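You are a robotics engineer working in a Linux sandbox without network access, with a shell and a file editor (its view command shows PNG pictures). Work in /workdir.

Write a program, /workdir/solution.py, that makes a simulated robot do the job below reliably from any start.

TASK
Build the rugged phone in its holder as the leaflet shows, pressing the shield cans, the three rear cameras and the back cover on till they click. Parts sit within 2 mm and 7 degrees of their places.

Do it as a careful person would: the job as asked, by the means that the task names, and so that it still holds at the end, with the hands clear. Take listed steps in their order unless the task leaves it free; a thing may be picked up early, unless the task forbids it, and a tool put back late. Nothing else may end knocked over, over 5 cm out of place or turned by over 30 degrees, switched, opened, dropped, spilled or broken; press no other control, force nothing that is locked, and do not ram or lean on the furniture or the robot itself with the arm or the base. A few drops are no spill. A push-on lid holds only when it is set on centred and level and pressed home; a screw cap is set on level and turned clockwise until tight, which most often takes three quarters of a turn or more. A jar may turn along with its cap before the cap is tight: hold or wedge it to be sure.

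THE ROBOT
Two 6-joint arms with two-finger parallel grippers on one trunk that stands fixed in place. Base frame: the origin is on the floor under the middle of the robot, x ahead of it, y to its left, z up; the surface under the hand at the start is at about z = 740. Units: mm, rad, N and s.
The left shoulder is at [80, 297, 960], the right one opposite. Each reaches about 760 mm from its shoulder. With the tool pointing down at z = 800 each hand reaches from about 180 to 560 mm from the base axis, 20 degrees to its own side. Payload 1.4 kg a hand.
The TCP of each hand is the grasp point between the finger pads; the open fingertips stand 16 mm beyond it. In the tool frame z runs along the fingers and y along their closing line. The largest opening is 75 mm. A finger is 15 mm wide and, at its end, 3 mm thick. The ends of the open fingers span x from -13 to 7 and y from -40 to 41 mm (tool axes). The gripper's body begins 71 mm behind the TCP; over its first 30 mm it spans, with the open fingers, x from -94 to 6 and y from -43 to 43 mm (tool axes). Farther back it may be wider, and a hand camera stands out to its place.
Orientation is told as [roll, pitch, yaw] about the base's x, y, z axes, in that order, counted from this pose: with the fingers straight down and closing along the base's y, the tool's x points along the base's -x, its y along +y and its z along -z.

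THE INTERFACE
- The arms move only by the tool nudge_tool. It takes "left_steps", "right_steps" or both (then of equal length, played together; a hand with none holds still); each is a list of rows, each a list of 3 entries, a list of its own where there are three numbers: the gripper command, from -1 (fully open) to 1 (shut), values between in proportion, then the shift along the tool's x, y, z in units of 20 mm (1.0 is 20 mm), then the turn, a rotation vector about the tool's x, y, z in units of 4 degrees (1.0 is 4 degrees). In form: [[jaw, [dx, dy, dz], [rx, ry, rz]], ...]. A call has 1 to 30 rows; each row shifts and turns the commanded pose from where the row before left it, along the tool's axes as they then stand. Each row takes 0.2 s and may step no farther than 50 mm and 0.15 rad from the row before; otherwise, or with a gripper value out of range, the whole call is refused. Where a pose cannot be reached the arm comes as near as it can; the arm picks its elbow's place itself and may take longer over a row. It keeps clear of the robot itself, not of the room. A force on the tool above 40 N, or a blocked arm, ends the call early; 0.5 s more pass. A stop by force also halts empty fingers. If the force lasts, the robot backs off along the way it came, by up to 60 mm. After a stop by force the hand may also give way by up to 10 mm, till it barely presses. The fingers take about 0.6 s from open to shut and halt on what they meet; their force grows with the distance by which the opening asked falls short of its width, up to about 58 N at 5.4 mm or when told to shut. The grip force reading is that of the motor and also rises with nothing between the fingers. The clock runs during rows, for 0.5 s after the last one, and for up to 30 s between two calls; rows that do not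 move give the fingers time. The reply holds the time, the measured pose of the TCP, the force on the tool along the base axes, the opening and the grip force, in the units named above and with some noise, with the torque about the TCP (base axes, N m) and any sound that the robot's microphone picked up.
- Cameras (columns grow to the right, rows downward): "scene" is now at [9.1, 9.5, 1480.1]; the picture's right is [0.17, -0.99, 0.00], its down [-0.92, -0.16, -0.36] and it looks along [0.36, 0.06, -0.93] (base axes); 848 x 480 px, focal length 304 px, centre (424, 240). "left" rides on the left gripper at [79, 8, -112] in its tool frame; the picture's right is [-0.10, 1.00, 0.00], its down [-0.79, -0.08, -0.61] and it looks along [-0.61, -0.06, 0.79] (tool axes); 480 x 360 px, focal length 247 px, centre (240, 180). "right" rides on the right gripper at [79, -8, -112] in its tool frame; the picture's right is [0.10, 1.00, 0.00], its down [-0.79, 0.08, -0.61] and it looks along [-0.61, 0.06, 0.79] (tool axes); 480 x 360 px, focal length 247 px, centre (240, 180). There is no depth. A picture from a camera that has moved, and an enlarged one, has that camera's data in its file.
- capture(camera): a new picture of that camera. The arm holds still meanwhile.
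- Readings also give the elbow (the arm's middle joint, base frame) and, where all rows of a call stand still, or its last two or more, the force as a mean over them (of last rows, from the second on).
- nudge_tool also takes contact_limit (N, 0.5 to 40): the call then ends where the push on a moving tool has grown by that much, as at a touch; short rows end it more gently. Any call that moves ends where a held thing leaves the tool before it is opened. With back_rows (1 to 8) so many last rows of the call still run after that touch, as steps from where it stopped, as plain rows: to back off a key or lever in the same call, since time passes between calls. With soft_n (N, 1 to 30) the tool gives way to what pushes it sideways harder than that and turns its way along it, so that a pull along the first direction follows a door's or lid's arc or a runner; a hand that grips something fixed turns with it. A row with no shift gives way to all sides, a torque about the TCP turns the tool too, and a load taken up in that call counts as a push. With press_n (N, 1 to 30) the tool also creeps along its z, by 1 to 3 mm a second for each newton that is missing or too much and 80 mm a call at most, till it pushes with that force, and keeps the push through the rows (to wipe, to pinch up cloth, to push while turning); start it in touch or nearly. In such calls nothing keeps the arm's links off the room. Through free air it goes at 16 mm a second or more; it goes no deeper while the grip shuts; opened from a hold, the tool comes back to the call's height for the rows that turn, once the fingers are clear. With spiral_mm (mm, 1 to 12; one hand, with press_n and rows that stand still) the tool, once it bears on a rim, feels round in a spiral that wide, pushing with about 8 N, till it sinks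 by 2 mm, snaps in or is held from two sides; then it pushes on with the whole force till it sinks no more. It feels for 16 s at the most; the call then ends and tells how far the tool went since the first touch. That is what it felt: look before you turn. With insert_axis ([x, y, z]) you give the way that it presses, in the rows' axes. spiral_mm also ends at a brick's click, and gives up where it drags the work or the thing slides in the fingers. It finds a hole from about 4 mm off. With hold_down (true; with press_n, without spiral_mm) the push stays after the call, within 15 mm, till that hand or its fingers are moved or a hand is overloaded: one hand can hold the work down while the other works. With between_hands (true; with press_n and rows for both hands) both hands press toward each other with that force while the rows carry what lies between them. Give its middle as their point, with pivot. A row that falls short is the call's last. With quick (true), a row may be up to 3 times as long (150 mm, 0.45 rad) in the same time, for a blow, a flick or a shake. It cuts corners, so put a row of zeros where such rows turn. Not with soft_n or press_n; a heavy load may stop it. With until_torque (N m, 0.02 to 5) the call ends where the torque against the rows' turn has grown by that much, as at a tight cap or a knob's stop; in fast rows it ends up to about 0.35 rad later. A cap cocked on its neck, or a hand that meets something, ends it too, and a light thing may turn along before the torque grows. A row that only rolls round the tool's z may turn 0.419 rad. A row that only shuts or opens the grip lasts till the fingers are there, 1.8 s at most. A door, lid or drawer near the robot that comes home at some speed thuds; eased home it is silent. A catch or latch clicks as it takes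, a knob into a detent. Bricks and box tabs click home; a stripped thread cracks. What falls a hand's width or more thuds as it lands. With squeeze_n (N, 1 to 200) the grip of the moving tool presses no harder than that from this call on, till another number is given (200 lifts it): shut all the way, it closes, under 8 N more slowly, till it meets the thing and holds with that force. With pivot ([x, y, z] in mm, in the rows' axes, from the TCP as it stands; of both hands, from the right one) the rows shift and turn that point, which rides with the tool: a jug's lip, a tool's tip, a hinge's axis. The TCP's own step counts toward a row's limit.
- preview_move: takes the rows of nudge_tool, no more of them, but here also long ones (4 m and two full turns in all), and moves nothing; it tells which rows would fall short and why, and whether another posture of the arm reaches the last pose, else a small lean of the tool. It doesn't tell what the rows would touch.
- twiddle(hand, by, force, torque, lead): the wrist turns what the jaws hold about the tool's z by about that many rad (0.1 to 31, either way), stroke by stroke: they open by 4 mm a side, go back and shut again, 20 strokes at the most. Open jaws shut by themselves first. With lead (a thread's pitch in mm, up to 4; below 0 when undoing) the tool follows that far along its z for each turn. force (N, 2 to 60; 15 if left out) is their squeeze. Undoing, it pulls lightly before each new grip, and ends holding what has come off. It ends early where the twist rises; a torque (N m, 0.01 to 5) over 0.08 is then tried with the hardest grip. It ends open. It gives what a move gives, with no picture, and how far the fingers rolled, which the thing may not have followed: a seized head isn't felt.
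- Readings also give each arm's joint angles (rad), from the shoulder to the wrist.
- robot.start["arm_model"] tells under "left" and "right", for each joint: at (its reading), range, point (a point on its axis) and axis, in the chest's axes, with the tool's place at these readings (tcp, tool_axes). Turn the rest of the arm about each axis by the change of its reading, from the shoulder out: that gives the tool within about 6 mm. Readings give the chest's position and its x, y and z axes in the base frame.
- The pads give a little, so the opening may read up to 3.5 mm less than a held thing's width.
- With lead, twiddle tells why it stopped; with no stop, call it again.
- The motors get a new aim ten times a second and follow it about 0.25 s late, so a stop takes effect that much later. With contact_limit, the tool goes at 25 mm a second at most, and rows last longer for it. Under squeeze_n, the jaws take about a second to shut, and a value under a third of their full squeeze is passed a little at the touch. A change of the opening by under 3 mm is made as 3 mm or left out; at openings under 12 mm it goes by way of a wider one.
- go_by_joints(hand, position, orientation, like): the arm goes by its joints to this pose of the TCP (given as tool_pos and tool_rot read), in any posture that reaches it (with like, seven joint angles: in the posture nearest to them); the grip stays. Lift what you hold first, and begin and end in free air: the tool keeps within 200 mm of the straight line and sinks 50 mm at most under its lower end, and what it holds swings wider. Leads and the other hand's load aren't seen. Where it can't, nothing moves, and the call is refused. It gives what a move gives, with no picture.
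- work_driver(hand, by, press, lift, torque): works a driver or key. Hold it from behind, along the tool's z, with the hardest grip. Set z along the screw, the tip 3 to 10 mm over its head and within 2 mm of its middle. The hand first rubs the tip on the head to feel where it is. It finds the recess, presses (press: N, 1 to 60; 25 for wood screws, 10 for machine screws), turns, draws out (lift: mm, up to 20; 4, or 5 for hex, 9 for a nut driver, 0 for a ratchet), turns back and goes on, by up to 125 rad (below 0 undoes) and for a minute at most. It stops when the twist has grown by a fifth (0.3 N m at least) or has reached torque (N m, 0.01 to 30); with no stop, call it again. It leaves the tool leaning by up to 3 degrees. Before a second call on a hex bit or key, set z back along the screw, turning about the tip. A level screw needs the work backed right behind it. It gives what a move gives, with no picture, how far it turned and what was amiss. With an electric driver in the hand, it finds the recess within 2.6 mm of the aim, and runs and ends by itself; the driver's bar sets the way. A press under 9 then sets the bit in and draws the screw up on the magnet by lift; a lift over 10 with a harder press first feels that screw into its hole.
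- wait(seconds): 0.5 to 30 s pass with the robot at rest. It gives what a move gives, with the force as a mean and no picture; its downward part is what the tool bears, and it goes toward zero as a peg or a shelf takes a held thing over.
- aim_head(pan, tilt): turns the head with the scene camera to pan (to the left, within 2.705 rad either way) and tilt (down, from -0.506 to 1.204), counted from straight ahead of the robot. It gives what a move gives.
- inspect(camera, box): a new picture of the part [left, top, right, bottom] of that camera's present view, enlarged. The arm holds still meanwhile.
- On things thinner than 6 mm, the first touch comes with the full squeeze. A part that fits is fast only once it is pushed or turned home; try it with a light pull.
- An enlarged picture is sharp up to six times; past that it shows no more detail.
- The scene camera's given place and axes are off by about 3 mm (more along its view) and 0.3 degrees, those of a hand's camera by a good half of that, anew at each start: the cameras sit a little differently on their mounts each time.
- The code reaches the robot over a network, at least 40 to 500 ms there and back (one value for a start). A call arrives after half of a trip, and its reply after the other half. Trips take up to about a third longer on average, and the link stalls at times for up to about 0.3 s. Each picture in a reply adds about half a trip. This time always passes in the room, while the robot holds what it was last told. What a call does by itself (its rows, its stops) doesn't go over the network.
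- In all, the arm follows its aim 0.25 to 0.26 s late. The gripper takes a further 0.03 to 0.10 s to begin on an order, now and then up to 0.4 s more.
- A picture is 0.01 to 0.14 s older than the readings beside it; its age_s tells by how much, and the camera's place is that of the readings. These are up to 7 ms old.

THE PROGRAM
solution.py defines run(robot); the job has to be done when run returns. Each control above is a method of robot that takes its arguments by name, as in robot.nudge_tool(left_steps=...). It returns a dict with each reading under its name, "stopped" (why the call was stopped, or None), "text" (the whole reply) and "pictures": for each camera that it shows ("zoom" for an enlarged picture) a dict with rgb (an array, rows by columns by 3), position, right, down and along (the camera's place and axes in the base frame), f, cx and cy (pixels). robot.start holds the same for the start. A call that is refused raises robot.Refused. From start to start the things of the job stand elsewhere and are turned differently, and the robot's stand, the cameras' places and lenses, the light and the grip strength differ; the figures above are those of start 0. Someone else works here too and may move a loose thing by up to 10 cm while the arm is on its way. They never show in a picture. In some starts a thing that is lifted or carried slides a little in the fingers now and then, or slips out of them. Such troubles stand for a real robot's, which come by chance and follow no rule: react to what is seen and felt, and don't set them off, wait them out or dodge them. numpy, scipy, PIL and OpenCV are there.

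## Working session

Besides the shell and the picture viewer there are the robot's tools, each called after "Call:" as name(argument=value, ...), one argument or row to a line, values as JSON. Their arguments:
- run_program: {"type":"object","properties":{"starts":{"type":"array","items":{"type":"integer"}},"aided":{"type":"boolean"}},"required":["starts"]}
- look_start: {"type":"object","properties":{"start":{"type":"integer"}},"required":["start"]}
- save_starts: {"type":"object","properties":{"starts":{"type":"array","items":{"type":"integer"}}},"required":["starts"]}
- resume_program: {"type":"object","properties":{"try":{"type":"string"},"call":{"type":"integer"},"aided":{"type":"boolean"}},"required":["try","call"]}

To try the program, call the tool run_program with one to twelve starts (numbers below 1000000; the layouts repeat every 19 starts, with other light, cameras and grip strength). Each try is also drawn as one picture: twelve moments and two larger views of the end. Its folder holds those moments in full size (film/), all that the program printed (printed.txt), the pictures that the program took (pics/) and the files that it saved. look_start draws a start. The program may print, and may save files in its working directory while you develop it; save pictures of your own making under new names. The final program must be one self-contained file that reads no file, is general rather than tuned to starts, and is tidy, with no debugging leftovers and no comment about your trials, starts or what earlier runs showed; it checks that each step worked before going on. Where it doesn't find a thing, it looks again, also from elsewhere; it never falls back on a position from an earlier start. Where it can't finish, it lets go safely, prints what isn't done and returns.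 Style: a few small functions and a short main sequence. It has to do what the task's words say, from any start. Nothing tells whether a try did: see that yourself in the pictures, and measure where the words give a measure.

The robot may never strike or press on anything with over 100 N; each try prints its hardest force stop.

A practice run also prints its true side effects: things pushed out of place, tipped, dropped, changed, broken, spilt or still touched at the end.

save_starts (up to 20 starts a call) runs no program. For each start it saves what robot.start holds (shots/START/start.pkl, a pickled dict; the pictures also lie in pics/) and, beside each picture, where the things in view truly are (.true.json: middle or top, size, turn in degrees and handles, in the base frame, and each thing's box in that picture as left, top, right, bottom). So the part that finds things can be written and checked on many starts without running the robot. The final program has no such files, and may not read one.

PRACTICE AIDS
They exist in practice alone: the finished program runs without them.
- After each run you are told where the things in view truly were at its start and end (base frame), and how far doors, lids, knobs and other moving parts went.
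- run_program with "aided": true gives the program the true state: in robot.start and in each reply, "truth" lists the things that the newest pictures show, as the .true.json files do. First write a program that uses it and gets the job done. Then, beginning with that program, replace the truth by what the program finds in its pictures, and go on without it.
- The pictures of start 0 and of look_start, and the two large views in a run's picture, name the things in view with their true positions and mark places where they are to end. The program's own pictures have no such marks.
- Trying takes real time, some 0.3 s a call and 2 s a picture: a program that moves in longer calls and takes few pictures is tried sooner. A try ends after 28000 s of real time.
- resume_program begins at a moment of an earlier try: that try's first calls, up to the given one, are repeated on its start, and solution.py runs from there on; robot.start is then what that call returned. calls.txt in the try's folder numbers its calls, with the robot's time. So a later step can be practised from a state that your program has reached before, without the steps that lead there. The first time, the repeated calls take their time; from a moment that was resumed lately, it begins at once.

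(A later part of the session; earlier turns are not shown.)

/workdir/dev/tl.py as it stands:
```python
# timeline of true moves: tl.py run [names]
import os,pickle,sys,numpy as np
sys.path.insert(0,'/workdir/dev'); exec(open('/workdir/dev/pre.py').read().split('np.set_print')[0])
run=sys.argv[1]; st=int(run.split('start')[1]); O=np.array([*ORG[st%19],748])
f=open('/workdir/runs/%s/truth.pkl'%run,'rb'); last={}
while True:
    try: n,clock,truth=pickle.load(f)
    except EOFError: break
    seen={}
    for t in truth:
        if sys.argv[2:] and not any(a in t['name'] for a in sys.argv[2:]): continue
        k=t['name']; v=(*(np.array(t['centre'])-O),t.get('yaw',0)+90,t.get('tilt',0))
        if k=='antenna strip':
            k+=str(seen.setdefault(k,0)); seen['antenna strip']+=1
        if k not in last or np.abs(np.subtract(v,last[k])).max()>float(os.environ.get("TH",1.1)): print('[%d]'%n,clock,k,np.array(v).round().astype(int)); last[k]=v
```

```bash
cd /workdir && cat src/d_vision.py
```

```text
# ---------------------------------------------------------------- seeing

FOCUS, FAR = 150, 3000


class View:
    """A picture with its camera's pose in the mat frame, and a mask of what the hand doesn't hide."""

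    def __init__(self, picture, T, enlarged=False):
        self.rgb, self.f, self.T, self.enlarged = picture['rgb'].astype(np.float32), picture['f'], T, enlarged
        self.centre = np.array([picture['cx'], picture['cy']]) - 0.5
        self.free = np.ones(self.rgb.shape[:2], np.uint8)

    def pixels(self, points):
        p = carry(inv(self.T), points)
        return self.centre + self.f * p[..., :2] / np.maximum(p[..., 2:], 1)

    def rays(self, uv):
        return unit(np.c_[(uv - self.centre) / self.f, np.ones(len(uv))]) @ self.T[:3, :3].T

    def shows(self, uv):
        size = np.array(self.free.shape[::-1])
        at = np.clip(uv, 0, size - 1).astype(int)
        return ((uv > 3) & (uv < size - 4)).all(1) & (self.free[at[:, 1], at[:, 0]] > 0)

    def sample(self, uv):
        return cv2.remap(self.rgb, uv.astype(np.float32), None, cv2.INTER_LINEAR, borderMode=cv2.BORDER_REPLICATE)


def camera_pose(picture):
    axes = np.column_stack([picture['right'], picture['down'], picture['along']])
    return pose(picture['position'], Rotation.from_matrix(axes).as_matrix())


def cast(things, eye, rays):
    """How far each ray goes among the things, given as (solids, pose), and the colour that it meets."""
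    depth, colour = np.full(len(rays), 1e4), np.tile(np.array(TABLE, float), (len(rays), 1))
    for solids, T in things:
        solids, o, d = np.asarray(solids), carry(inv(T), eye), rays @ T[:3, :3] + 1e-9
        low = np.c_[solids[:, :2] - solids[:, 2:4], solids[:, 4]] - o
        high = np.c_[solids[:, :2] + solids[:, 2:4], solids[:, 5]] - o
        middle, reach = (low + high) / 2, np.linalg.norm(high - low, axis=1) / 2
        r, s = np.nonzero((d @ middle.T) ** 2 > (middle ** 2).sum(1) - reach ** 2)
        a, b = low[s] / d[r], high[s] / d[r]
        enter, leave = np.minimum(a, b), np.maximum(a, b)
        k = solids[s, 6] >= solids[s, 2:4].max(1)
        dk, mk = d[r[k], :2], middle[s[k], :2]
        dd = (dk ** 2).sum(1)
        along = (dk * mk).sum(1) / dd
        half = along ** 2 - ((mk ** 2).sum(1) - solids[s[k], 2] ** 2) / dd
        half = np.sign(half) * np.sqrt(np.abs(half))
        enter[k, :2], leave[k, :2] = (along - half)[:, None], (along + half)[:, None]
        t = enter.max(1)
        hits = np.flatnonzero((t < leave.min(1)) & (t > 0) & (t < depth[r]))
        hits = hits[np.argsort(-t[hits])]
        depth[r[hits]] = t[hits]
        colour[r[hits]] = np.where((enter[hits, 2] >= t[hits])[:, None], solids[s[hits], 7:10], solids[s[hits], 10:13])
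    return depth, colour


def rims(solids, eye, spacing):
    """Points and directions along the rims of the solids, and up the flanks of tall round ones."""
    out = []
    for x, y, hx, hy, z0, z1, corner in np.asarray(solids)[:, :7]:
        if corner >= max(hx, hy):
            a = np.linspace(0, 2 * np.pi, max(10, int(2 * np.pi * hx / spacing)), endpoint=False)
            n = np.c_[np.cos(a), np.sin(a)]
            xy = n * hx + (x, y)
            across = unit(np.array([y - eye[1], eye[0] - x]))
            out += [[[*((x, y) + s * hx * across), z, 0, 0, 1]] for s in SIDES for z in np.arange(z0 + 2.5, z1 - 1, spacing)]
        else:
            xs, ys = ((np.arange(k) + 0.5) / k * 2 * h - h for h in (hx - corner, hy - corner)
                      for k in [int(2 * h / spacing + 0.5) or 1])
            xy = np.vstack([np.c_[0 * ys + s * hx, ys] for s in (-1, 1)] + [np.c_[xs, 0 * xs + s * hy] for s in (-1, 1)]) + (x, y)
            n = np.repeat([[-1, 0], [1, 0], [0, -1], [0, 1]], [len(ys)] * 2 + [len(xs)] * 2, 0)
        rows = np.c_[xy, np.full(len(xy), z1), -n[:, 1], n[:, 0], np.zeros(len(xy))]
        out.append(rows)
        if z1 - z0 > 0.5:
            out.append(rows[((eye[:2] - xy) * n).sum(1) > 0] - (0, 0, z1 - z0, 0, 0, 0))
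    return np.vstack(out)


class Edges:
    """The edge points of some things that a view should show, with the change of colour across each."""

    def __init__(self, view, things, others=()):
        eye, rows = view.T[:3, 3], []
        for solids, T in things:
            solids = np.asarray(solids)
            distance = max(np.linalg.norm(T[:3, 3] - eye) if solids[:, 2].max() < 100 else eye[2], 120)
            r = rims(solids, carry(inv(T), eye), 5 * distance / view.f)
            rows.append(np.c_[carry(T, r[:, :3]), r[:, 3:] @ T[:3, :3].T])
        rows = np.vstack(rows)
        rows = rows[view.shows(view.pixels(rows[:, :3]))]
        uv = view.pixels(rows[:, :3])
        normal = unit(view.pixels(rows[:, :3] + rows[:, 3:]) - uv)[:, ::-1] * (1, -1)
        depth, colour = cast([*things, *others], eye, view.rays(np.vstack([uv, uv + 1.5 * normal, uv - 1.5 * normal])))
        n = len(rows)
        change = colour[n:2 * n] - colour[2 * n:]
        keep = (depth[:n] > np.linalg.norm(rows[:, :3] - eye, axis=1) - 0.3) & (np.linalg.norm(change, axis=1) > 30)
        self.view, self.points, self.normal, self.change = view, rows[keep, :3], normal[keep], change[keep]

    def responses(self, reach):
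        """How much the picture looks like each edge (0 to 1), at every half pixel across it."""
        uv, across = self.view.pixels(self.points), np.arange(-2 * reach - 2, 2 * reach + 3) / 2
        middle = uv[:, None] + self.normal[:, None] * across[:, None]
        along = self.normal[:, ::-1] * (1, -1)
        profile = np.mean([self.view.sample(middle + k * along[:, None]) for k in (-2, -1, 0, 1, 2)], 0)
        profile = np.einsum('nkc,nc->nk', profile, unit(self.change))
        slope = np.maximum(profile[:, 4:] - profile[:, :-4], 0) / (0.5 * np.linalg.norm(self.change, axis=1)[:, None])
        return slope / (slope + 0.5)


def peaks(response, expected, width):
    """The likeliest place of each edge near where it is expected, in pixels, and its strength."""
    reach = (response.shape[1] - 1) / 4
    across = np.arange(1, response.shape[1] - 1) / 2 - reach
    a, b, c = response[:, :-2], response[:, 1:-1], response[:, 2:]
    score = b * ((b >= a) & (b > c)) * np.exp(-0.5 * ((across - expected[:, None]) / width) ** 2)
    row, k = np.arange(len(b)), score.argmax(1)
    a, b, c = a[row, k], b[row, k], c[row, k]
    return across[k] + np.clip(0.25 * (c - a) / (2 * b - a - c + 1e-6), -0.3, 0.3), b * (score[row, k] > 0)


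def slopes(edges, frame):
    """Pixels that each edge point moves across its edge for a small step, in the frame's axes, of what it is on."""
    view = edges.view
    p = carry(inv(view.T), edges.points)
    g = np.c_[edges.normal, -(edges.normal * p[:, :2]).sum(1) / p[:, 2]] * view.f / p[:, 2:]
    g = g @ view.T[:3, :3].T @ frame[:3, :3]
    return np.c_[g, np.cross(carry(inv(frame), edges.points), g)]


def fit(edge_sets, frame, spread, reach, centre=np.zeros(6)):
    """The small step that lays the edges on the pictures' own, given its expected size along and about the frame's axes.

    Also gives the share of the edges that is then found, and the step's covariance.
    """
    J = np.vstack([slopes(e, frame) for e in edge_sets])
    prior = np.diag(1 / np.square(np.r_[spread[:3], np.radians(spread[3:])]))
    if len(J) < 8:
        return np.zeros(6), 0.0, np.linalg.inv(prior)
    response = np.vstack([e.responses(reach) for e in edge_sets if len(e.points)])
    step = np.zeros(6)
    for width in np.geomspace(reach / 1.5, 0.7, 9):
        found, strength = peaks(response, J @ step, 1.5 * width)
        weight = strength ** 2 / (1 + ((found - J @ step) / width) ** 2) ** 2 / (0.5 + width ** 2)
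        H = J.T @ (J * weight[:, None]) + prior
        step = np.linalg.solve(H, J.T @ (weight * found) + prior @ centre)
    return step, np.mean((strength > 0.35) & (np.abs(found - J @ step) < 1.2)), np.linalg.inv(H)


def gradients(view, shrink):
    """The picture's colour slopes along columns and rows, smaller and with strong edges toned down."""
    small = cv2.GaussianBlur(cv2.resize(view.rgb, None, fx=1 / shrink, fy=1 / shrink, interpolation=cv2.INTER_AREA), (0, 0), 0.9)
    g = np.array([cv2.Sobel(small, -1, 1, 0), cv2.Sobel(small, -1, 0, 1)]) / 8
    free = cv2.resize(view.free, small.shape[1::-1], interpolation=cv2.INTER_NEAREST)
    return g * (free / (np.sqrt((g ** 2).sum((0, 3))) + 12))[..., None].astype(np.float32)


def slide(edges, reach, shrink=2):
    """The shift in the picture, up to reach pixels, at which the edges match best."""
    if len(edges.points) < 8:
        return np.zeros(2)
    g = gradients(edges.view, shrink)
    at = np.rint((edges.view.pixels(edges.points) + 0.5) / shrink - 0.5).astype(int)
    low, size, pad = at.min(0), np.ptp(at, axis=0) + 1, int(reach / shrink) + 1
    score = 0
    for axis in (0, 1):
        template = np.zeros((size[1], size[0], 3), np.float32)
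        np.add.at(template, (at[:, 1] - low[1], at[:, 0] - low[0]), unit(edges.change) * edges.normal[:, axis, None])
        padded = cv2.copyMakeBorder(g[axis], pad, pad, pad, pad, cv2.BORDER_CONSTANT)
        window = padded[low[1]:low[1] + size[1] + 2 * pad, low[0]:low[0] + size[0] + 2 * pad]
        score = score + cv2.matchTemplate(window, template, cv2.TM_CCORR)
    return (np.array(cv2.minMaxLoc(score)[3]) - pad) * float(shrink)


def place_camera(views, things, others, reach, spread=(20, 20, 20, 5, 5, 5), rounds=(8, 4, 3)):
    """Corrects the pose that the views share, by the things of known place.

    Gives the share of their edges that is found, and the covariance of the point in focus.
    """
    def move(T):
        for view in views:
            view.T = T

    first = views[0]
    if reach:
        shift = slide(Edges(first, things, others), reach)
        move(first.T @ pose(rotation=Rotation.from_rotvec(np.array([shift[1], -shift[0], 0]) / first.f).as_matrix()))
    for width in rounds:
        frame = first.T @ pose((0, 0, FOCUS))
        step, share, cov = fit([Edges(view, things, others) for view in views], frame, spread, width)
        move(frame @ inv(step_pose(step)) @ pose((0, 0, -FOCUS)))
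    return share, cov


def locate(solids, guess, views, others, spread, reach=0, axes=np.eye(4)):
    """The pose of a thing near a guess, and the share of its edges that is found there.

    spread: the expected error along and about the axes, which are fixed to the thing.
    reach: how many mm it may lie aside in the enlarged views.
    """
    frame = guess @ axes
    if reach:
        middle = carry(inv(axes), (0, 0, np.asarray(solids)[:, 5].mean()))
        rows, shifts = [np.diag(0.3 / np.array(spread[:3]))], [np.zeros(3)]
        for view in [view for view in views if view.enlarged]:
            uv = view.pixels(carry(frame, middle + np.eye(4, 3)))
            rows.append((uv[:3] - uv[3]).T)
            shifts.append(slide(Edges(view, [(solids, guess)], others), reach * np.abs(rows[-1]).max()))
        frame = frame @ pose(np.linalg.lstsq(np.vstack(rows), np.concatenate(shifts))[0])
    start = frame
    for width in (14, 8, 4, 3)[reach < 7:]:
        edge_sets = [Edges(view, [(solids, frame @ inv(axes))], others) for view in views]
        step, share, _ = fit(edge_sets, frame, spread, width, step_of(inv(frame) @ start))
        frame = frame @ step_pose(step)
    return frame @ inv(axes), share


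def tones(rgb):
    """Colours as numbers whose distance counts hue more than shade."""
    logs = np.log(rgb + 15)
    return logs - 0.7 * logs.mean(-1, keepdims=True)


def shades(view, things, step):
    """At every so many pixels: the picture's tone with the light's tint taken out, and the tone that the things should show."""
    uv = np.moveaxis(np.indices(view.free.shape)[::-1, ::step, ::step], 0, 2)
    depth, colour = cast(things, view.T[:3, 3], view.rays(uv.reshape(-1, 2)))
    seen, due = tones(cv2.blur(view.rgb, (3, 3))[::step, ::step]), tones(colour.reshape(*uv.shape[:2], 3))
    free = view.free[::step, ::step] > 0
    known = free & (depth.reshape(free.shape) < FAR)
    return seen - np.median((seen - due)[known if known.any() else free], 0), due


def evidence(solids, T, views, others):
    """Whether the colours of the views speak for a thing at a pose (up to 1) or against it (down to -1)."""
    sums = np.zeros(2)
    for view in views:
        seen, due = np.stack([shades(view, things, 5) for things in (others, [*others, (solids, T)])], 1)
        sums += np.linalg.norm(seen - due, axis=3)[:, (due[0] != due[1]).any(2) & (view.free[::5, ::5] > 0)].sum(1)
    return (sums[0] - sums[1]) / (sums.sum() + 1e-9)


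def from_above(middle, radius, scale):
    """An empty view of a square round a point from far above, with so many pixels to a mm, and the points that it shows."""
    size = 2 * int(radius * scale) + 1
    view = View({'rgb': np.zeros((size, size, 3)), 'f': FAR * scale, 'cx': size / 2, 'cy': size / 2},
                pose(np.add(middle, (0, 0, FAR)), turn('x', 180)))
    down, right = (np.indices((size, size)) - size // 2) / scale
    return view, middle + np.dstack([right, -down, 0 * right])


def surprises(view, known, points):
    """At points near the mat: the picture's tone, how far it is from what the known things explain, and whether it counts."""
    maps = view.pixels(points).astype(np.float32)
    tone, due = (cv2.remap(layer.astype(np.float32), maps / 2, None, cv2.INTER_LINEAR) for layer in shades(view, known, 2))
    odd = np.min([np.linalg.norm(tone - np.roll(due, (a, b), (0, 1)), axis=2) for a in (-2, 0, 2) for b in (-2, 0, 2)], 0)
    return tone, odd, (np.abs(points - MAT_MIDDLE)[..., :2] < np.add(MAT_SHAPE[0][2:4], (45, 80))).all(2)


def search(solids, view, known, middle, radius, scale, step):
    """The best match for a thing that lies level with a point and within a radius of it: its score and pose.

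    Edges count, and where there are known things, also the colours that these don't explain. step: the degrees between the turns tried.
    """
    solids = np.asarray(solids)
    top = np.add(middle, (0, 0, solids[:, 4:6].mean()))
    seen, points = from_above(top, radius, scale)
    maps = view.pixels(points).astype(np.float32)
    seen.rgb, seen.free = view.sample(maps), cv2.remap(view.free, maps, None, cv2.INTER_NEAREST)
    model, spots = from_above(top, np.linalg.norm(np.abs(solids[:, :2]) + solids[:, 2:4], axis=1).max() + 8, scale)
    depth, colour = cast([(solids, pose(middle))], model.T[:3, 3], unit(spots - model.T[:3, 3]).reshape(-1, 3))
    inside, colour, layers, found = depth.reshape(model.free.shape) < 2 * FAR, colour.reshape(model.rgb.shape), [], []
    if known:
        colour[~inside] = MAT
        tone, odd, near = surprises(view, known, points)
        for paint in np.unique(colour[inside], axis=0):
            off, mask = np.linalg.norm(tone - tones(paint), axis=2), np.float32((colour == paint).all(2) & inside)
            layers.append((np.float32((odd - off) / (odd + off + 0.1) * seen.free * near),
                           (mask - 0.6 * cv2.GaussianBlur(mask, (0, 0), 5) * ~inside) / inside.sum()))
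        seen.free = seen.free * near * cv2.dilate(np.clip(odd / 0.12 - 0.9, 0, 1), np.ones((7, 7)))
    slopes_seen = cv2.split(np.dstack(gradients(seen, 1)))
    for yaw in range(-180, 180, step):
        warp = cv2.getRotationMatrix2D(model.centre, yaw, 1)
        model.rgb, *masks = (cv2.warpAffine(np.float32(picture), warp, inside.shape, borderMode=cv2.BORDER_REPLICATE)
                             for picture in (colour, *(mask for _, mask in layers)))
        slopes_due = np.dstack(gradients(model, 1))
        pairs = zip([*slopes_seen, *(layer for layer, _ in layers)], [*cv2.split(slopes_due / (slopes_due ** 2).sum()), *masks])
        _, score, _, (u, v) = cv2.minMaxLoc(sum(cv2.filter2D(layer, -1, mask, borderType=cv2.BORDER_CONSTANT) for layer, mask in pairs))
        found.append((score, flat(*points[v, u, :2], middle[2], yaw)))
    return max(found, key=lambda match: match[0])


def fingertip(view):
    """The middle of the last 6 square mm of the finger that an enlarged view shows against the mat. None if it isn't clear."""
    crop = np.s_[95:265, 150:330]
    blue, free = cv2.GaussianBlur(view.rgb[..., 2] - view.rgb[..., 0], (0, 0), 1.5)[crop], view.free[crop] > 0
    dark = blue < 0.5 * np.median(blue[free])
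    labels = cv2.connectedComponents(dark.astype(np.uint8))[1]
    finger = labels == np.bincount(labels[dark & ~free], minlength=2).argmax()
    top = finger.any(1).argmax()
    column = int(np.flatnonzero(finger[top]).mean())
    window = np.zeros_like(finger)
    window[max(top - 15, 0):top + 45, max(column - 45, 0):column + 45] = True
    near = cv2.dilate(finger.astype(np.uint8), np.ones((9, 9))) > 0
    if (window & ~near).sum() < 1500 or np.median(blue[free]) < 20:
        return None
    finger = window & near & (blue < (np.median(blue[window & ~near]) + np.median(blue[window & finger])) / 2)
    counts = finger.sum(1)
    weight = finger * np.clip((6 * (view.f / FOCUS) ** 2 - np.cumsum(counts) + counts) / np.maximum(counts, 1), 0, 1)[:, None]
    return (np.indices(finger.shape)[::-1] * weight).sum((1, 2)) / (weight.sum() + 1e-9) + (crop[1].start, crop[0].start)
```

```bash
cd /workdir && ls runs | tail -14 && cat dev/ev.sh dev/lg.sh dev/mk.sh && cat dev/pre.py dev/hooks.py dev/none.py && N=40 dev/ev.sh 059_start82
```

```text
058_start8
058_start9
059_start76
059_start78
059_start79
059_start80
059_start81
059_start82
059_start83
059_start84
059_start85
059_start86
059_start88
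059_start96
#!/bin/bash
# only the notable events of runs
for r in "$@"; do echo "== $r"; sed 's/np.float64//g; s/\(\[[0-9]*\]\)*\(\[[0-9]*\]\)/\2/' /workdir/runs/$r/log.txt | grep -E "FAILED|GAVE|NO BEAR|not found|STOP|down [2-9]|clearing|laying|press.* (29|36) |Trace" | cut -c1-${W:-130} | uniq -c | sed 's/^ *1 //' | head -${N:-25}; done
#!/bin/bash
# lg.sh RUN 'from regex' [lines] : the log from there on, without settle lines
sed 's/np.float64//g; s/\(\[[0-9]*\]\)*\(\[[0-9]*\]\)/\2/' /workdir/runs/$1/log.txt | awk -v r="$2" '$0~r{p=1} p' | grep -vE "${X:-settle|    body}" | head -${3:-30} | tr -s ' ' | cut -c1-${W:-160}
#!/bin/bash
cd /workdir; cat src/[a-x]_*.py dev/pre.py dev/hooks.py dev/$1.py > solution.py
import pickle
ORG={0:(410,86),1:(560,-64),2:(510,-14),3:(410,-14),4:(460,86),5:(460,86),6:(510,-14),7:(460,86),8:(460,36),9:(510,86),10:(410,86),11:(460,-14),12:(560,136),13:(410,86),14:(510,36),15:(510,-14),16:(460,36),17:(510,136),18:(510,86)}
np.set_printoptions(precision=2,suppress=True,linewidth=200)
def say(*a):
    with open('log.txt','a') as f: print(*a,file=f)
def kit_things(skip=()):
    return [(BOARD,np.eye(4)),(HOLDER,np.eye(4)),(FRAME,np.eye(4))]+[(SHAPES[n],flat(k[0],k[1],FOAM,k[4])) for n,k in KIT.items() if n in SHAPES and n not in skip and n!='camera bracket']
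def true_origin(robot):
    t={x['name']:x for x in robot.start['truth']}
    k=[n for n in ('earpiece','main board','loudspeaker','charging coil','sim reader','large camera','port guard') if n in t][0]
    O=np.array(t[k]['centre'])-[*KIT[k][:2],0]; O[2]=748
    return O
import time
T0=time.time()
def draw(view,edges,s=2,reach=3):
    im=cv2.resize(view.rgb.astype(np.uint8)[...,::-1],None,fx=s,fy=s,interpolation=cv2.INTER_CUBIC)
    m=cv2.resize(view.free,im.shape[1::-1],interpolation=cv2.INTER_NEAREST)==0
    im[m]=im[m]//2+np.array([60,0,60],np.uint8)
    for e in edges:
        if not len(e.points): continue
        f,st=peaks(e.responses(reach),np.zeros(len(e.points)),1.0)
        for p,ok in zip(view.pixels(e.points),(st>.35)&(abs(f)<1.2)):
            cv2.circle(im,tuple(np.rint(((p+.5)*s-.5)*16).astype(int)),16,(0,255,0) if ok else (0,0,255),-1,cv2.LINE_AA,4)
    return im
_locate=locate; COUNT=[0]
def locate(solids,guess,views,others,spread,reach=0,axes=np.eye(4)):
    T,share=_locate(solids,guess,views,others,spread,reach,axes)
    if reach: return T,share
    COUNT[0]+=1
    name=[n for n in SHAPES if SHAPES[n] is solids]
    pickle.dump(dict(name=name,guess=guess,T=T,share=share,spread=spread,reach=reach,axes=axes,others=[(np.asarray(s,np.float32),t) for s,t in others],views=[dict(jpg=cv2.imencode('.png',v.rgb.astype(np.uint8))[1],f=v.f,centre=v.centre,enlarged=v.enlarged,free=cv2.imencode('.png',v.free)[1],T=v.T) for v in views]),open('loc%03d.pkl'%COUNT[0],'wb'))
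    with open('log.txt','a') as f: f.write('[%d]'%COUNT[0])
    return T,share
def brief(T):
    s=step_of(T); return '%s %s'%(s[:3],np.degrees(s[3:]).round(1))
_search=search
def search(solids,view,known,*a):
    COUNT[0]+=1; v=view
    pickle.dump(dict(name=[n for n in SHAPES if SHAPES[n] is solids],args=a,others=[(np.asarray(s,np.float32),t) for s,t in known],views=[dict(jpg=cv2.imencode('.png',v.rgb.astype(np.uint8))[1],f=v.f,centre=v.centre,enlarged=True,free=cv2.imencode('.png',v.free)[1],T=v.T)]),open('loc%03d.pkl'%COUNT[0],'wb'))
    with open('log.txt','a') as f: f.write('[%d]'%COUNT[0])
    return _search(solids,view,known,*a)
def resumed(robot,start,upto,extra={}):
    """A bench at a later moment: the parts before upto lie in the phone."""
    first=pickle.load(open('/workdir/shots/%d/start.pkl'%(start%19),'rb'))
    now=dict(robot.start); now['arm_model']=first['arm_model']; pics={}
    for side in ('left','right'):
        pics[side]=robot.capture(camera=side)['pictures'][side]
    now['pictures']=pics
    now.update({k:v for k,v in robot.wait(seconds=0.5).items() if k!='pictures'}); robot.start=now
    bench=Bench(robot)
    for arm in bench.arms: arm.errors[9:12]=*ORG[start%19],748; arm.jaw=arm.width
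    bench.where.pop('camera bracket')
    for name in list(PARTS)[:list(PARTS).index(upto) if upto else None]: bench.where[name]=bench.goal(name)
    bench.where.update(extra)
    return bench
_run=run
def run(robot):
    cap=robot.capture
    def capture(**k):
        r=cap(**k)
        if 'truth' in r:
            with open('truth.pkl','ab') as f: pickle.dump((COUNT[0],r['clock'] if 'clock' in r else None,r['truth']),f)
        return r
    try: robot.capture=capture
    except Exception as e: say('no hook',e)
    _run(robot)
def pack(v): return dict(jpg=cv2.imencode('.png',v.rgb.astype(np.uint8))[1],f=v.f,centre=v.centre,enlarged=v.enlarged,free=cv2.imencode('.png',v.free)[1],T=v.T)
def dump_looks():
    _look=Arm.look
    def look(self,things,others=(),close=None):
        before=self.pose(); views=_look(self,things,others,close); COUNT[0]+=1
        pickle.dump(dict(name=['look'],before=before@self.mount,T=self.pose(),share=self.share[-1],mount=self.mount,things=[(np.asarray(s,np.float32),t) for s,t in things],others=[(np.asarray(s,np.float32),t) for s,t in others],views=[pack(v) for v in views]),open('loc%03d.pkl'%COUNT[0],'wb'))
        say('   look',COUNT[0],self.pose()[:3,3],'change',(self.pose()-before)[:3,3])
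        return views
    Arm.look=look
== 059_start82
STOP stopped in row 3 (right hand): the held thing left the tool; the commanded pose is now the measured one [-3.3 -1.3 -0.6] 0.0 
FAILED charge port board stopped in row 3 (right hand): the held thing left the tool; the commanded pose is now the measured one [
      4   not found: this is not the charge port board
  not found: nothing here looks like the charge port board
      4   not found: this is not the charge port board
      4 FAILED charge port board no grip suits the charge port board [('left', 74.9), ('right', 74.9)] False
     10   not found: this is not the charge port board
GAVE UP the charge port board is not to be found
```

```bash
cd /workdir && dev/lg.sh 059_start82 'DONE sim' 60; python3 dev/tl.py 059_start82 'charge port board'
```

```text
DONE sim reader 988
charge port board right 90 10 cost 0.23 [(22.0), (12.0)] clock 1114.7
[69] see [0.88 0.88] 0.71 [-0.07 -0.28 0.32] [-0. 0.1 0.1]
[70] see [0.86 0.88] 0.7 [ 0.02 0.07 -0.07] [0. 0.1 0. ]
 gripped 45.4 of 46 in hand [-0.57 -0.45 -0.11] [0.08 0.09 0.21]
 down 0 rim 8.0 1.7 [0.81 0.65] [ 0.19 -0.13 1.74] [ 0.2 -0.1 -0.1] F [-5.7 -2.4 1.9] width 45.0
STOP stopped in row 3 (right hand): the held thing left the tool; the commanded pose is now the measured one [-3.3 -1.3 -0.6] 0.0 stopped in row 3 (right hand):
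FAILED charge port board stopped in row 3 (right hand): the held thing left the tool; the commanded pose is now the measured one [('left', 46.9), ('right', 0.0)
 released [0. 0. 0.] [ 0.83 0.5 -0.65] -0.2
[75] examined charge port board [0.55 0.16 0.46 0.14] [ 3.64 -70.93 13.52] -0.6 lean 44.6 evidence 0.08 ground [15.4 25.4]
 not found: this is not the charge port board
[76] search charge port board [ 1.44 -75.77 0. ] 0.317 [ 12.21 -72.7 0. ] 18
[81] examined charge port board [0.23 0.04 0.18 0.06] [ -0.79 -74. 16.16] 17.8 lean 5.2 evidence 0.07 ground [15.4 25.4]
 not found: this is not the charge port board
[82] search charge port board [ 0 -90 0] 0.345 [ 12.31 -71.54 0. ] 18
[87] examined charge port board [0.19 0.06 0.16 0.04] [ -0.76 -74.16 16.55] 18.2 lean 6.8 evidence 0.08 ground [15.4 25.4]
 not found: this is not the charge port board
[88] search charge port board [-150 -90 0] 0.288 [-270. 32.31 0. ] -90
[93] examined charge port board [0.27 0.05 0.21 0.05] [-270.84 34.78 11.58] -89.2 lean 9.3 evidence 0.14 ground [-8. -8.]
 not found: this is not the charge port board
[94] search charge port board [ 0 90 0] 0.156 [ 18.46 106.15 0. ] -180
 not found: nothing here looks like the charge port board
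[95] search charge port board [ 0 -260 0] 0.306 [ -16.92 -160. 0. ] -90
[100] examined charge port board [0.14 0. 0.26 0. ] [ -7.31 -157.33 5.93] 89.8 lean 9.0 evidence 0.03 ground [14.85 14.9 ]
 not found: this is not the charge port board
[101] search charge port board [-150 90 0] 0.236 [-173.85 62.31 0. ] -168
[106] examined charge port board [0.07 0. 0.07 0.01] [-172.98 70.19 0.98] 9.1 lean 18.9 evidence -0.31 ground [0. 0.]
 not found: this is not the charge port board
[107] search charge port board [-150 -260 0] 0.511 [ -16.15 -167.69 0. ] -90
[112] examined charge port board [0.51 0. 0.48 0. ] [ -7.51 -157.89 8.03] 90.1 lean 0.4 evidence -0.09 ground [14.85 14.9 ]
 not found: this is not the charge port board
[113] search charge port board [ 0 260 0] 0.172 [ 1.54 176.15 0. ] -180
[118] examined charge port board [0.33 0.09 0.31 0.1 ] [ 3.01 168.28 2.84] 0.3 lean 31.2 evidence -0.01 ground [0. 7.85]
 not found: this is not the charge port board
[119] search charge port board [-150 260 0] 0.27 [-120.77 178.46 0. ] -180
[124] examined charge port board [0.53 0.14 0.26 0.06] [-126.37 172.42 -0.98] 0.7 lean 2.6 evidence 0.17 ground [0. 7.85]
AGAIN charge port board [-126.37 246.52 -18.38] [-1.5 -2.1 0.7]
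FAILED charge port board no grip suits the charge port board [('left', 74.9), ('right', 74.9)] False
[129] examined charge port board [0.38 0.07 0.24 0.09] [-125.91 172.57 -0.86] 0.0 lean 2.0 evidence 0.17 ground [0. 7.85]
AGAIN charge port board [-125.91 246.67 -18.26] [-2. 0.4 0. ]
FAILED charge port board no grip suits the charge port board [('left', 74.9), ('right', 74.9)] False
[134] examined charge port board [0.41 0.16 0.25 0.12] [-126.14 172.5 -0.59] -0.1 lean 1.7 evidence 0.17 ground [0. 7.85]
AGAIN charge port board [-126.14 246.6 -17.99] [-1.7 -0.3 -0.1]
FAILED charge port board no grip suits the charge port board [('left', 74.9), ('right', 74.9)] False
[139] examined charge port board [0.48 0.06 0.3 0.11] [-121.78 172.49 -0.51] 0.1 lean 2.4 evidence 0.16 ground [0. 7.85]
AGAIN charge port board [-121.78 246.59 -17.91] [-2.4 0.2 0.1]
FAILED charge port board no grip suits the charge port board [('left', 74.9), ('right', 74.9)] False
[144] examined charge port board [0.47 0.07 0.28 0.18] [-116.25 172.42 -0.89] 0.2 lean 2.2 evidence 0.16 ground [0. 7.85]
 not found: this is not the charge port board
[145] search charge port board [-121.78 172.49 -0. ] 0.218 [ 5.91 105.57 -0. ] -180
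[150] examined charge port board [0.29 0.08 0.41 0.06] [ -7.13 105.72 9.3 ] -180.0 lean 18.4 evidence -0.26 ground [0. 0.]
 not found: this is not the charge port board
[151] search charge port board [-150 90 0] 0.243 [-172.31 62.31 0. ] -168
[156] examined charge port board [0.08 0.06 0.04 0.02] [-162.3 62.47 -1.87] 11.8 lean 7.5 evidence 0.13 ground [ 0. 13.98]
 not found: this is not the charge port board
[157] search charge port board [-150 260 0] 0.273 [-133.08 178.46 0. ] -180
[162] examined charge port board [0.52 0.03 0.31 0.02] [-136.82 172.33 1.17] 0.3 lean 19.6 evidence 0.16 ground [0. 7.85]
 not found: this is not the charge port board
[163] search charge port board [ 0 90 0] 0.17 [ 13.08 106.15 0. ] -180
[168] examined charge port board [0.42 0.06 0.42 0.06] [ 0.56 105.67 9.14] 0.0 lean 20.1 evidence -0.22 ground [0. 0.]
[0] None charge port board [-127 -255   10    0    0]
[70] None charge port board [ -1 -77  36   1   1]
[70] None charge port board [  0 -74  20   1   0]
[70] None charge port board [ -1 -74  20  -1   0]
```

```bash
cd /workdir && ls runs/059_start82 | head -20; cat dev/show.py dev/sv.py dev/pic.py dev/tl.py; python3 dev/sv.py 059_start82:75 059_start82:81
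```

```text
calls.txt
film
film.png
loc001.pkl
loc002.pkl
loc003.pkl
loc004.pkl
loc005.pkl
loc006.pkl
loc007.pkl
loc008.pkl
loc009.pkl
loc010.pkl
loc011.pkl
loc012.pkl
loc013.pkl
loc014.pkl
loc015.pkl
loc016.pkl
loc017.pkl
# usage: show.py run n1 n2 ... : draws the located part in the saved views
import os
exec(open('/workdir/dev/lib.py').read())
def loadloc(run,n):
    d=pickle.load(open(glob.glob('/workdir/runs/%s/loc%03d.pkl'%(run if '_' in run else run+'*',int(n)))[0],'rb')); vs=[]
    for v in d['views']:
        w=View(dict(rgb=cv2.imdecode(v['jpg'],1),f=v['f'],cx=v['centre'][0]+.5,cy=v['centre'][1]+.5),v['T'],v.get('enlarged',v['f']>300)); w.free=cv2.imdecode(v['free'],0); vs.append(w)
    d['views']=vs; return d
if __name__=='__main__':
    ims=[]; a=sys.argv[2:]; wide='-w' in a; plain='-p' in a; env='-e' in a
    for n in [x for x in a if x[0]!='-']:
        d=loadloc(sys.argv[1],n)
        for v in d['views'] if wide else d['views'][-1:]:
            es=[] if plain else [Edges(v,[(SHAPES[d['name'][0]],d['T'])],d['others'])]+([Edges(v,d['others'],[(SHAPES[d['name'][0]],d['T'])])] if env else [])
            im=draw(v,es,s=float(os.environ.get('S',560))/v.rgb.shape[1]); cv2.putText(im,'%s %s %.2f'%(n,d['name'][0],d.get('share',0)),(5,18),0,.6,(0,255,255),2); ims.append(im)
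    sheet(ims,min(len(ims),2 if len(ims)<5 else 3),'/workdir/v/a.png')
# draws saved views plain: sv.py run n...
exec(open('/workdir/dev/show.py').read().split("if __name__")[0])
ims=[]
for a in sys.argv[1:]:
    run,n=a.split(':'); d=loadloc(run,n)
    for v in d['views'][1::2] or d['views']:
        es=[Edges(v,[(SHAPES[d['name'][0]],d['T'])],d['others'])] if 'T' in d else []
        im=draw(v,es,s=520/v.rgb.shape[1]); cv2.putText(im,a,(5,18),0,.6,(0,255,255),2); ims.append(im)
sheet(ims,3,'/workdir/v/a.png')
# pic.py RUN call... : the pictures that the given calls took
import sys,glob,cv2,numpy as np,os
run='/workdir/runs/'+sys.argv[1]
calls=[l.split() for l in open(run+'/calls.txt')]
shots=[int(c[0]) for c in calls if c[-1] in('capture','inspect')]
fs=[f for f in sorted(glob.glob(run+'/pics/*.png'),key=lambda f:int(os.path.basename(f).split('_')[0])) if not os.path.basename(f).startswith('000')]
fs=fs[-len(shots):]
ims=[]
for n in sys.argv[2:]:
    im=cv2.resize(cv2.imread(fs[shots.index(int(n))]),(640,480),interpolation=cv2.INTER_CUBIC); cv2.putText(im,n,(5,18),0,.6,(0,255,255),2); ims.append(im)
ims+=[0*ims[0]]*(len(ims)%2)
cv2.imwrite('/workdir/v/a.png',np.vstack([np.hstack(ims[k:k+2]) for k in range(0,len(ims),2)]))
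# timeline of true moves: tl.py run [names]
import os,pickle,sys,numpy as np
sys.path.insert(0,'/workdir/dev'); exec(open('/workdir/dev/pre.py').read().split('np.set_print')[0])
run=sys.argv[1]; st=int(run.split('start')[1]); O=np.array([*ORG[st%19],748])
f=open('/workdir/runs/%s/truth.pkl'%run,'rb'); last={}
while True:
    try: n,clock,truth=pickle.load(f)
    except EOFError: break
    seen={}
    for t in truth:
        if sys.argv[2:] and not any(a in t['name'] for a in sys.argv[2:]): continue
        k=t['name']; v=(*(np.array(t['centre'])-O),t.get('yaw',0)+90,t.get('tilt',0))
        if k=='antenna strip':
            k+=str(seen.setdefault(k,0)); seen['antenna strip']+=1
        if k not in last or np.abs(np.subtract(v,last[k])).max()>float(os.environ.get("TH",1.1)): print('[%d]'%n,clock,k,np.array(v).round().astype(int)); last[k]=v
```

View /workdir/v/a.png

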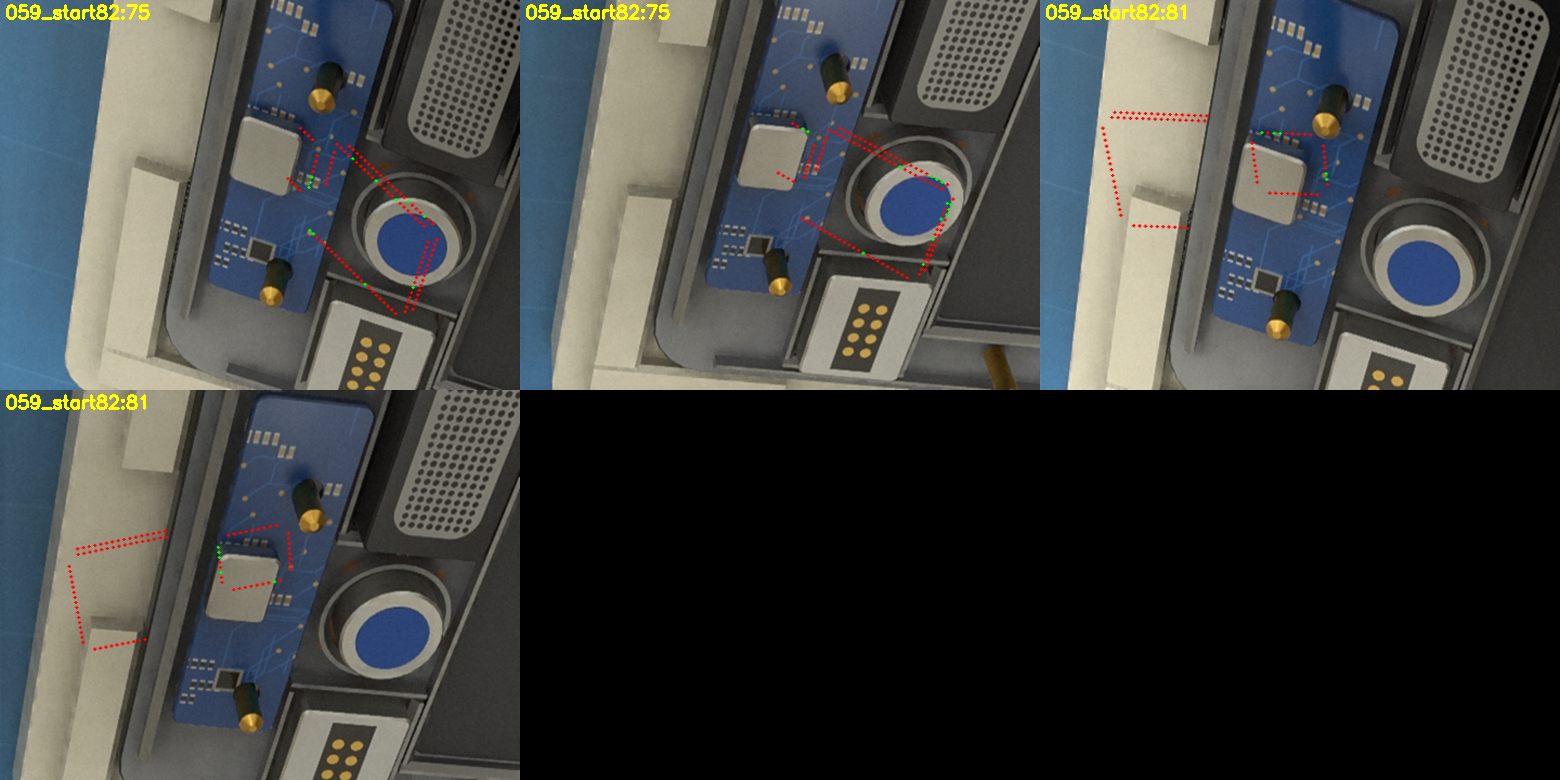

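```bash
cd /workdir && dev/lg.sh 059_start85 'DONE main' 42; python3 dev/tl.py 059_start85 'headphone'
```

```text
DONE main board 229
headphone socket left 270 5 cost 0.4 [(22.0), (12.0)] clock 245.7
[18] see [0.76 0.73] 0.91 [ 0.14 -0.38 0. ] [-0. -0. -0.2]
[19] see [0.79 0.71] 0.68 [ 0.14 -0.39 -0. ] [-0. -0. -0.]
[20] see [0.76 0.73] 0.71 [-0.38 0.54 -0. ] [-0. -0. 0.2]
[21] see [0.77 0.73] 0.72 [ 0.5 -0.21 -0. ] [-0. 0. 0.1]
[22] see [0.77 0.73] 0.72 [-0.26 0.04 -0. ] [ 0. 0. -0.]
[23] see [0.76 0.74] 0.72 [-0.33 0.11 -0. ] [ 0. -0. -0.2]
 crept [-0.52 4.77 4.07]
[24] see [0.75 0.72] 0.1 [ 0.91 -1.28 0. ] [0. 0. 0.4] | 0.21 [ 4.58 0.94 -0. ] [-0. 0.1 2.9] ev -0.43
[25] see [0.78 0.74] 0.16 [ 1.45 -1.25 0. ] [0. 0. 1.] ev -0.35
 gripped 5.8 of 15 in hand [ 1.45 -9.19 0.28] [-1.87 -0.29 0.29]
FAILED headphone socket the fingers missed the headphone socket [('left', 5.8), ('right', 74.9)] True
 laying aside headphone socket 0.42138486754680127 [ 60. 180. 0.]
 released [0. 0. 0.] [ 0.96 -0.25 -0.38] -0.4
[30] examined headphone socket [0.25 0.14 0.25 0.14] [ 61.8 180.88 -1.33] 1.7 lean 5.8 evidence -0.05 ground [0. 0.]
 not found: this is not the headphone socket
[31] search headphone socket [ 59.7 179.96 0. ] 0.708 [ 61.23 180.73 0. ] -180
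[36] examined headphone socket [0.27 0.16 0.27 0.16] [ 61.09 181.01 -1.06] 2.1 lean 4.7 evidence -0.08 ground [0. 0.]
 not found: this is not the headphone socket
[37] search headphone socket [ 0 260 0] 0.68 [ 61.54 180. 0. ] 174
[42] examined headphone socket [0.31 0.17 0.31 0.17] [ 58.16 179.72 5.7 ] -12.9 lean 36.0 evidence 0.1 ground [0. 0.]
 not found: this is not the headphone socket
[43] search headphone socket [ 0 90 0] 0.695 [ 61.54 181.54 0. ] 18
[48] examined headphone socket [0.26 0.22 0.26 0.22] [ 61.64 182.54 -0.61] 14.7 lean 28.3 evidence 0.08 ground [0. 0.]
 not found: this is not the headphone socket
[49] search headphone socket [-150 260 0] 0.234 [-216.15 246.15 0. ] -90
[54] examined headphone socket [0. 0. 0. 0.] [-213.26 255.9 -8.06] 0.0 lean 0.0 evidence 0.0 ground [0. 0.]
 not found: this is not the headphone socket
[55] search headphone socket [-150 90 0] 0.285 [-10.77 50.77 0. ] -90
[60] examined headphone socket [0.54 0.33 0.54 0.33] [-25.96 60.11 12.56] -89.8 lean 4.4 evidence -0.18 ground [18.92 20.47]
 not found: this is not the headphone socket
[61] search headphone socket [ 0 -90 0] 0.368 [-14.62 53.85 0. ] -90
[66] examined headphone socket [0. 0. 0. 0.] [-11.13 46.8 9.37] 0.0 lean 9.0 evidence 0.0 ground [19.15 21.65]
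 not found: this is not the headphone socket
[67] search headphone socket [-150 -90 0] 0.582 [-124.62 -181.54 0. ] 66
[72] examined headphone socket [0.23 0.2 0.23 0.2 ] [-127.11 -181.19 13.41] 67.7 lean 21.8 evidence -0.2 ground [12.25 12.3 ]
 not found: this is not the headphone socket
[73] search headphone socket [ 0 -260 0] 0.386 [ -17.69 -253.08 0. ] -180
[78] examined headphone socket [0.54 0.38 0.54 0.38] [ -22.42 -257.57 7.78] -0.0 lean 0.4 evidence -0.25 ground [13.65 13.8 ]
 not found: this is not the headphone socket
[79] search headphone socket [-150 -260 0] 0.542 [ -55.38 -310.77 0. ] -180
[0] None headphone socket [ 43 322  11   0   0]
[23] None headphone socket [ 54 323   7   4  45]
[25] None headphone socket [ 60 181   7   0  90]
```

```bash
cd /workdir && X=zzzz dev/lg.sh 059_start85 'DONE main' 40; python3 dev/sv.py 059_start85:19 059_start85:22 059_start85:23 059_start85:24 059_start85:30
```

```text
DONE main board 229
headphone socket left 270 5 cost 0.4 [(22.0), (12.0)] clock 245.7
[18] see [0.76 0.73] 0.91 [ 0.14 -0.38 0. ] [-0. -0. -0.2]
 settle 0 [ 1.77 0.6 13.96]
 settle 1 [0.63 1.2 2. ]
 settle 2 [-0.74 0.56 -1.54]
[19] see [0.79 0.71] 0.68 [ 0.14 -0.39 -0. ] [-0. -0. -0.]
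 settle 0 [-0.37 -2.79 -2.86]
 settle 1 [-0.01 -0.27 0.45]
[20] see [0.76 0.73] 0.71 [-0.38 0.54 -0. ] [-0. -0. 0.2]
 settle 0 [1.07 0.76 0.79]
 settle 1 [ 0.72 -2.26 -2.41]
 settle 2 [ 1.22 1.39 -0.62]
[21] see [0.77 0.73] 0.72 [ 0.5 -0.21 -0. ] [-0. 0. 0.1]
 settle 0 [ 0.36 -1.24 -2.13]
 settle 1 [0.52 0.46 0.65]
 settle 2 [ 1.32 0.19 -1.56]
[22] see [0.77 0.73] 0.72 [-0.26 0.04 -0. ] [ 0. 0. -0.]
 settle 0 [ 0.72 -0.38 -2.64]
 settle 1 [-0.34 0.61 0.18]
[23] see [0.76 0.74] 0.72 [-0.33 0.11 -0. ] [ 0. -0. -0.2]
 settle 0 [-0.19 1.4 0.6 ]
 crept [-0.52 4.77 4.07]
[24] see [0.75 0.72] 0.1 [ 0.91 -1.28 0. ] [0. 0. 0.4] | 0.21 [ 4.58 0.94 -0. ] [-0. 0.1 2.9] ev -0.43
 settle 0 [-0.46 3.76 4.04]
 settle 1 [0.03 0.23 0.92]
 settle 2 [ 0.07 0.83 -0.57]
[25] see [0.78 0.74] 0.16 [ 1.45 -1.25 0. ] [0. 0. 1.] ev -0.35
 settle 0 [ 0.14 0.54 -0.74]
 gripped 5.8 of 15 in hand [ 1.45 -9.19 0.28] [-1.87 -0.29 0.29]
FAILED headphone socket the fingers missed the headphone socket [('left', 5.8), ('right', 74.9)] True
 laying aside headphone socket 0.42138486754680127 [ 60. 180. 0.]
 released [0. 0. 0.] [ 0.96 -0.25 -0.38] -0.4
[30] examined headphone socket [0.25 0.14 0.25 0.14] [ 61.8 180.88 -1.33] 1.7 lean 5.8 evidence -0.05 ground [0. 0.]
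 not found: this is not the headphone socket
[31] search headphone socket [ 59.7 179.96 0. ] 0.708 [ 61.23 180.73 0. ] -180
[36] examined headphone socket [0.27 0.16 0.27 0.16] [ 61.09 181.01 -1.06] 2.1 lean 4.7 evidence -0.08 ground [0. 0.]
 not found: this is not the headphone socket
[37] search headphone socket [ 0 260 0] 0.68 [ 61.54 180. 0. ] 174
[42] examined headphone socket [0.31 0.17 0.31 0.17] [ 58.16 179.72 5.7 ] -12.9 lean 36.0 evidence 0.1 ground [0. 0.]
```

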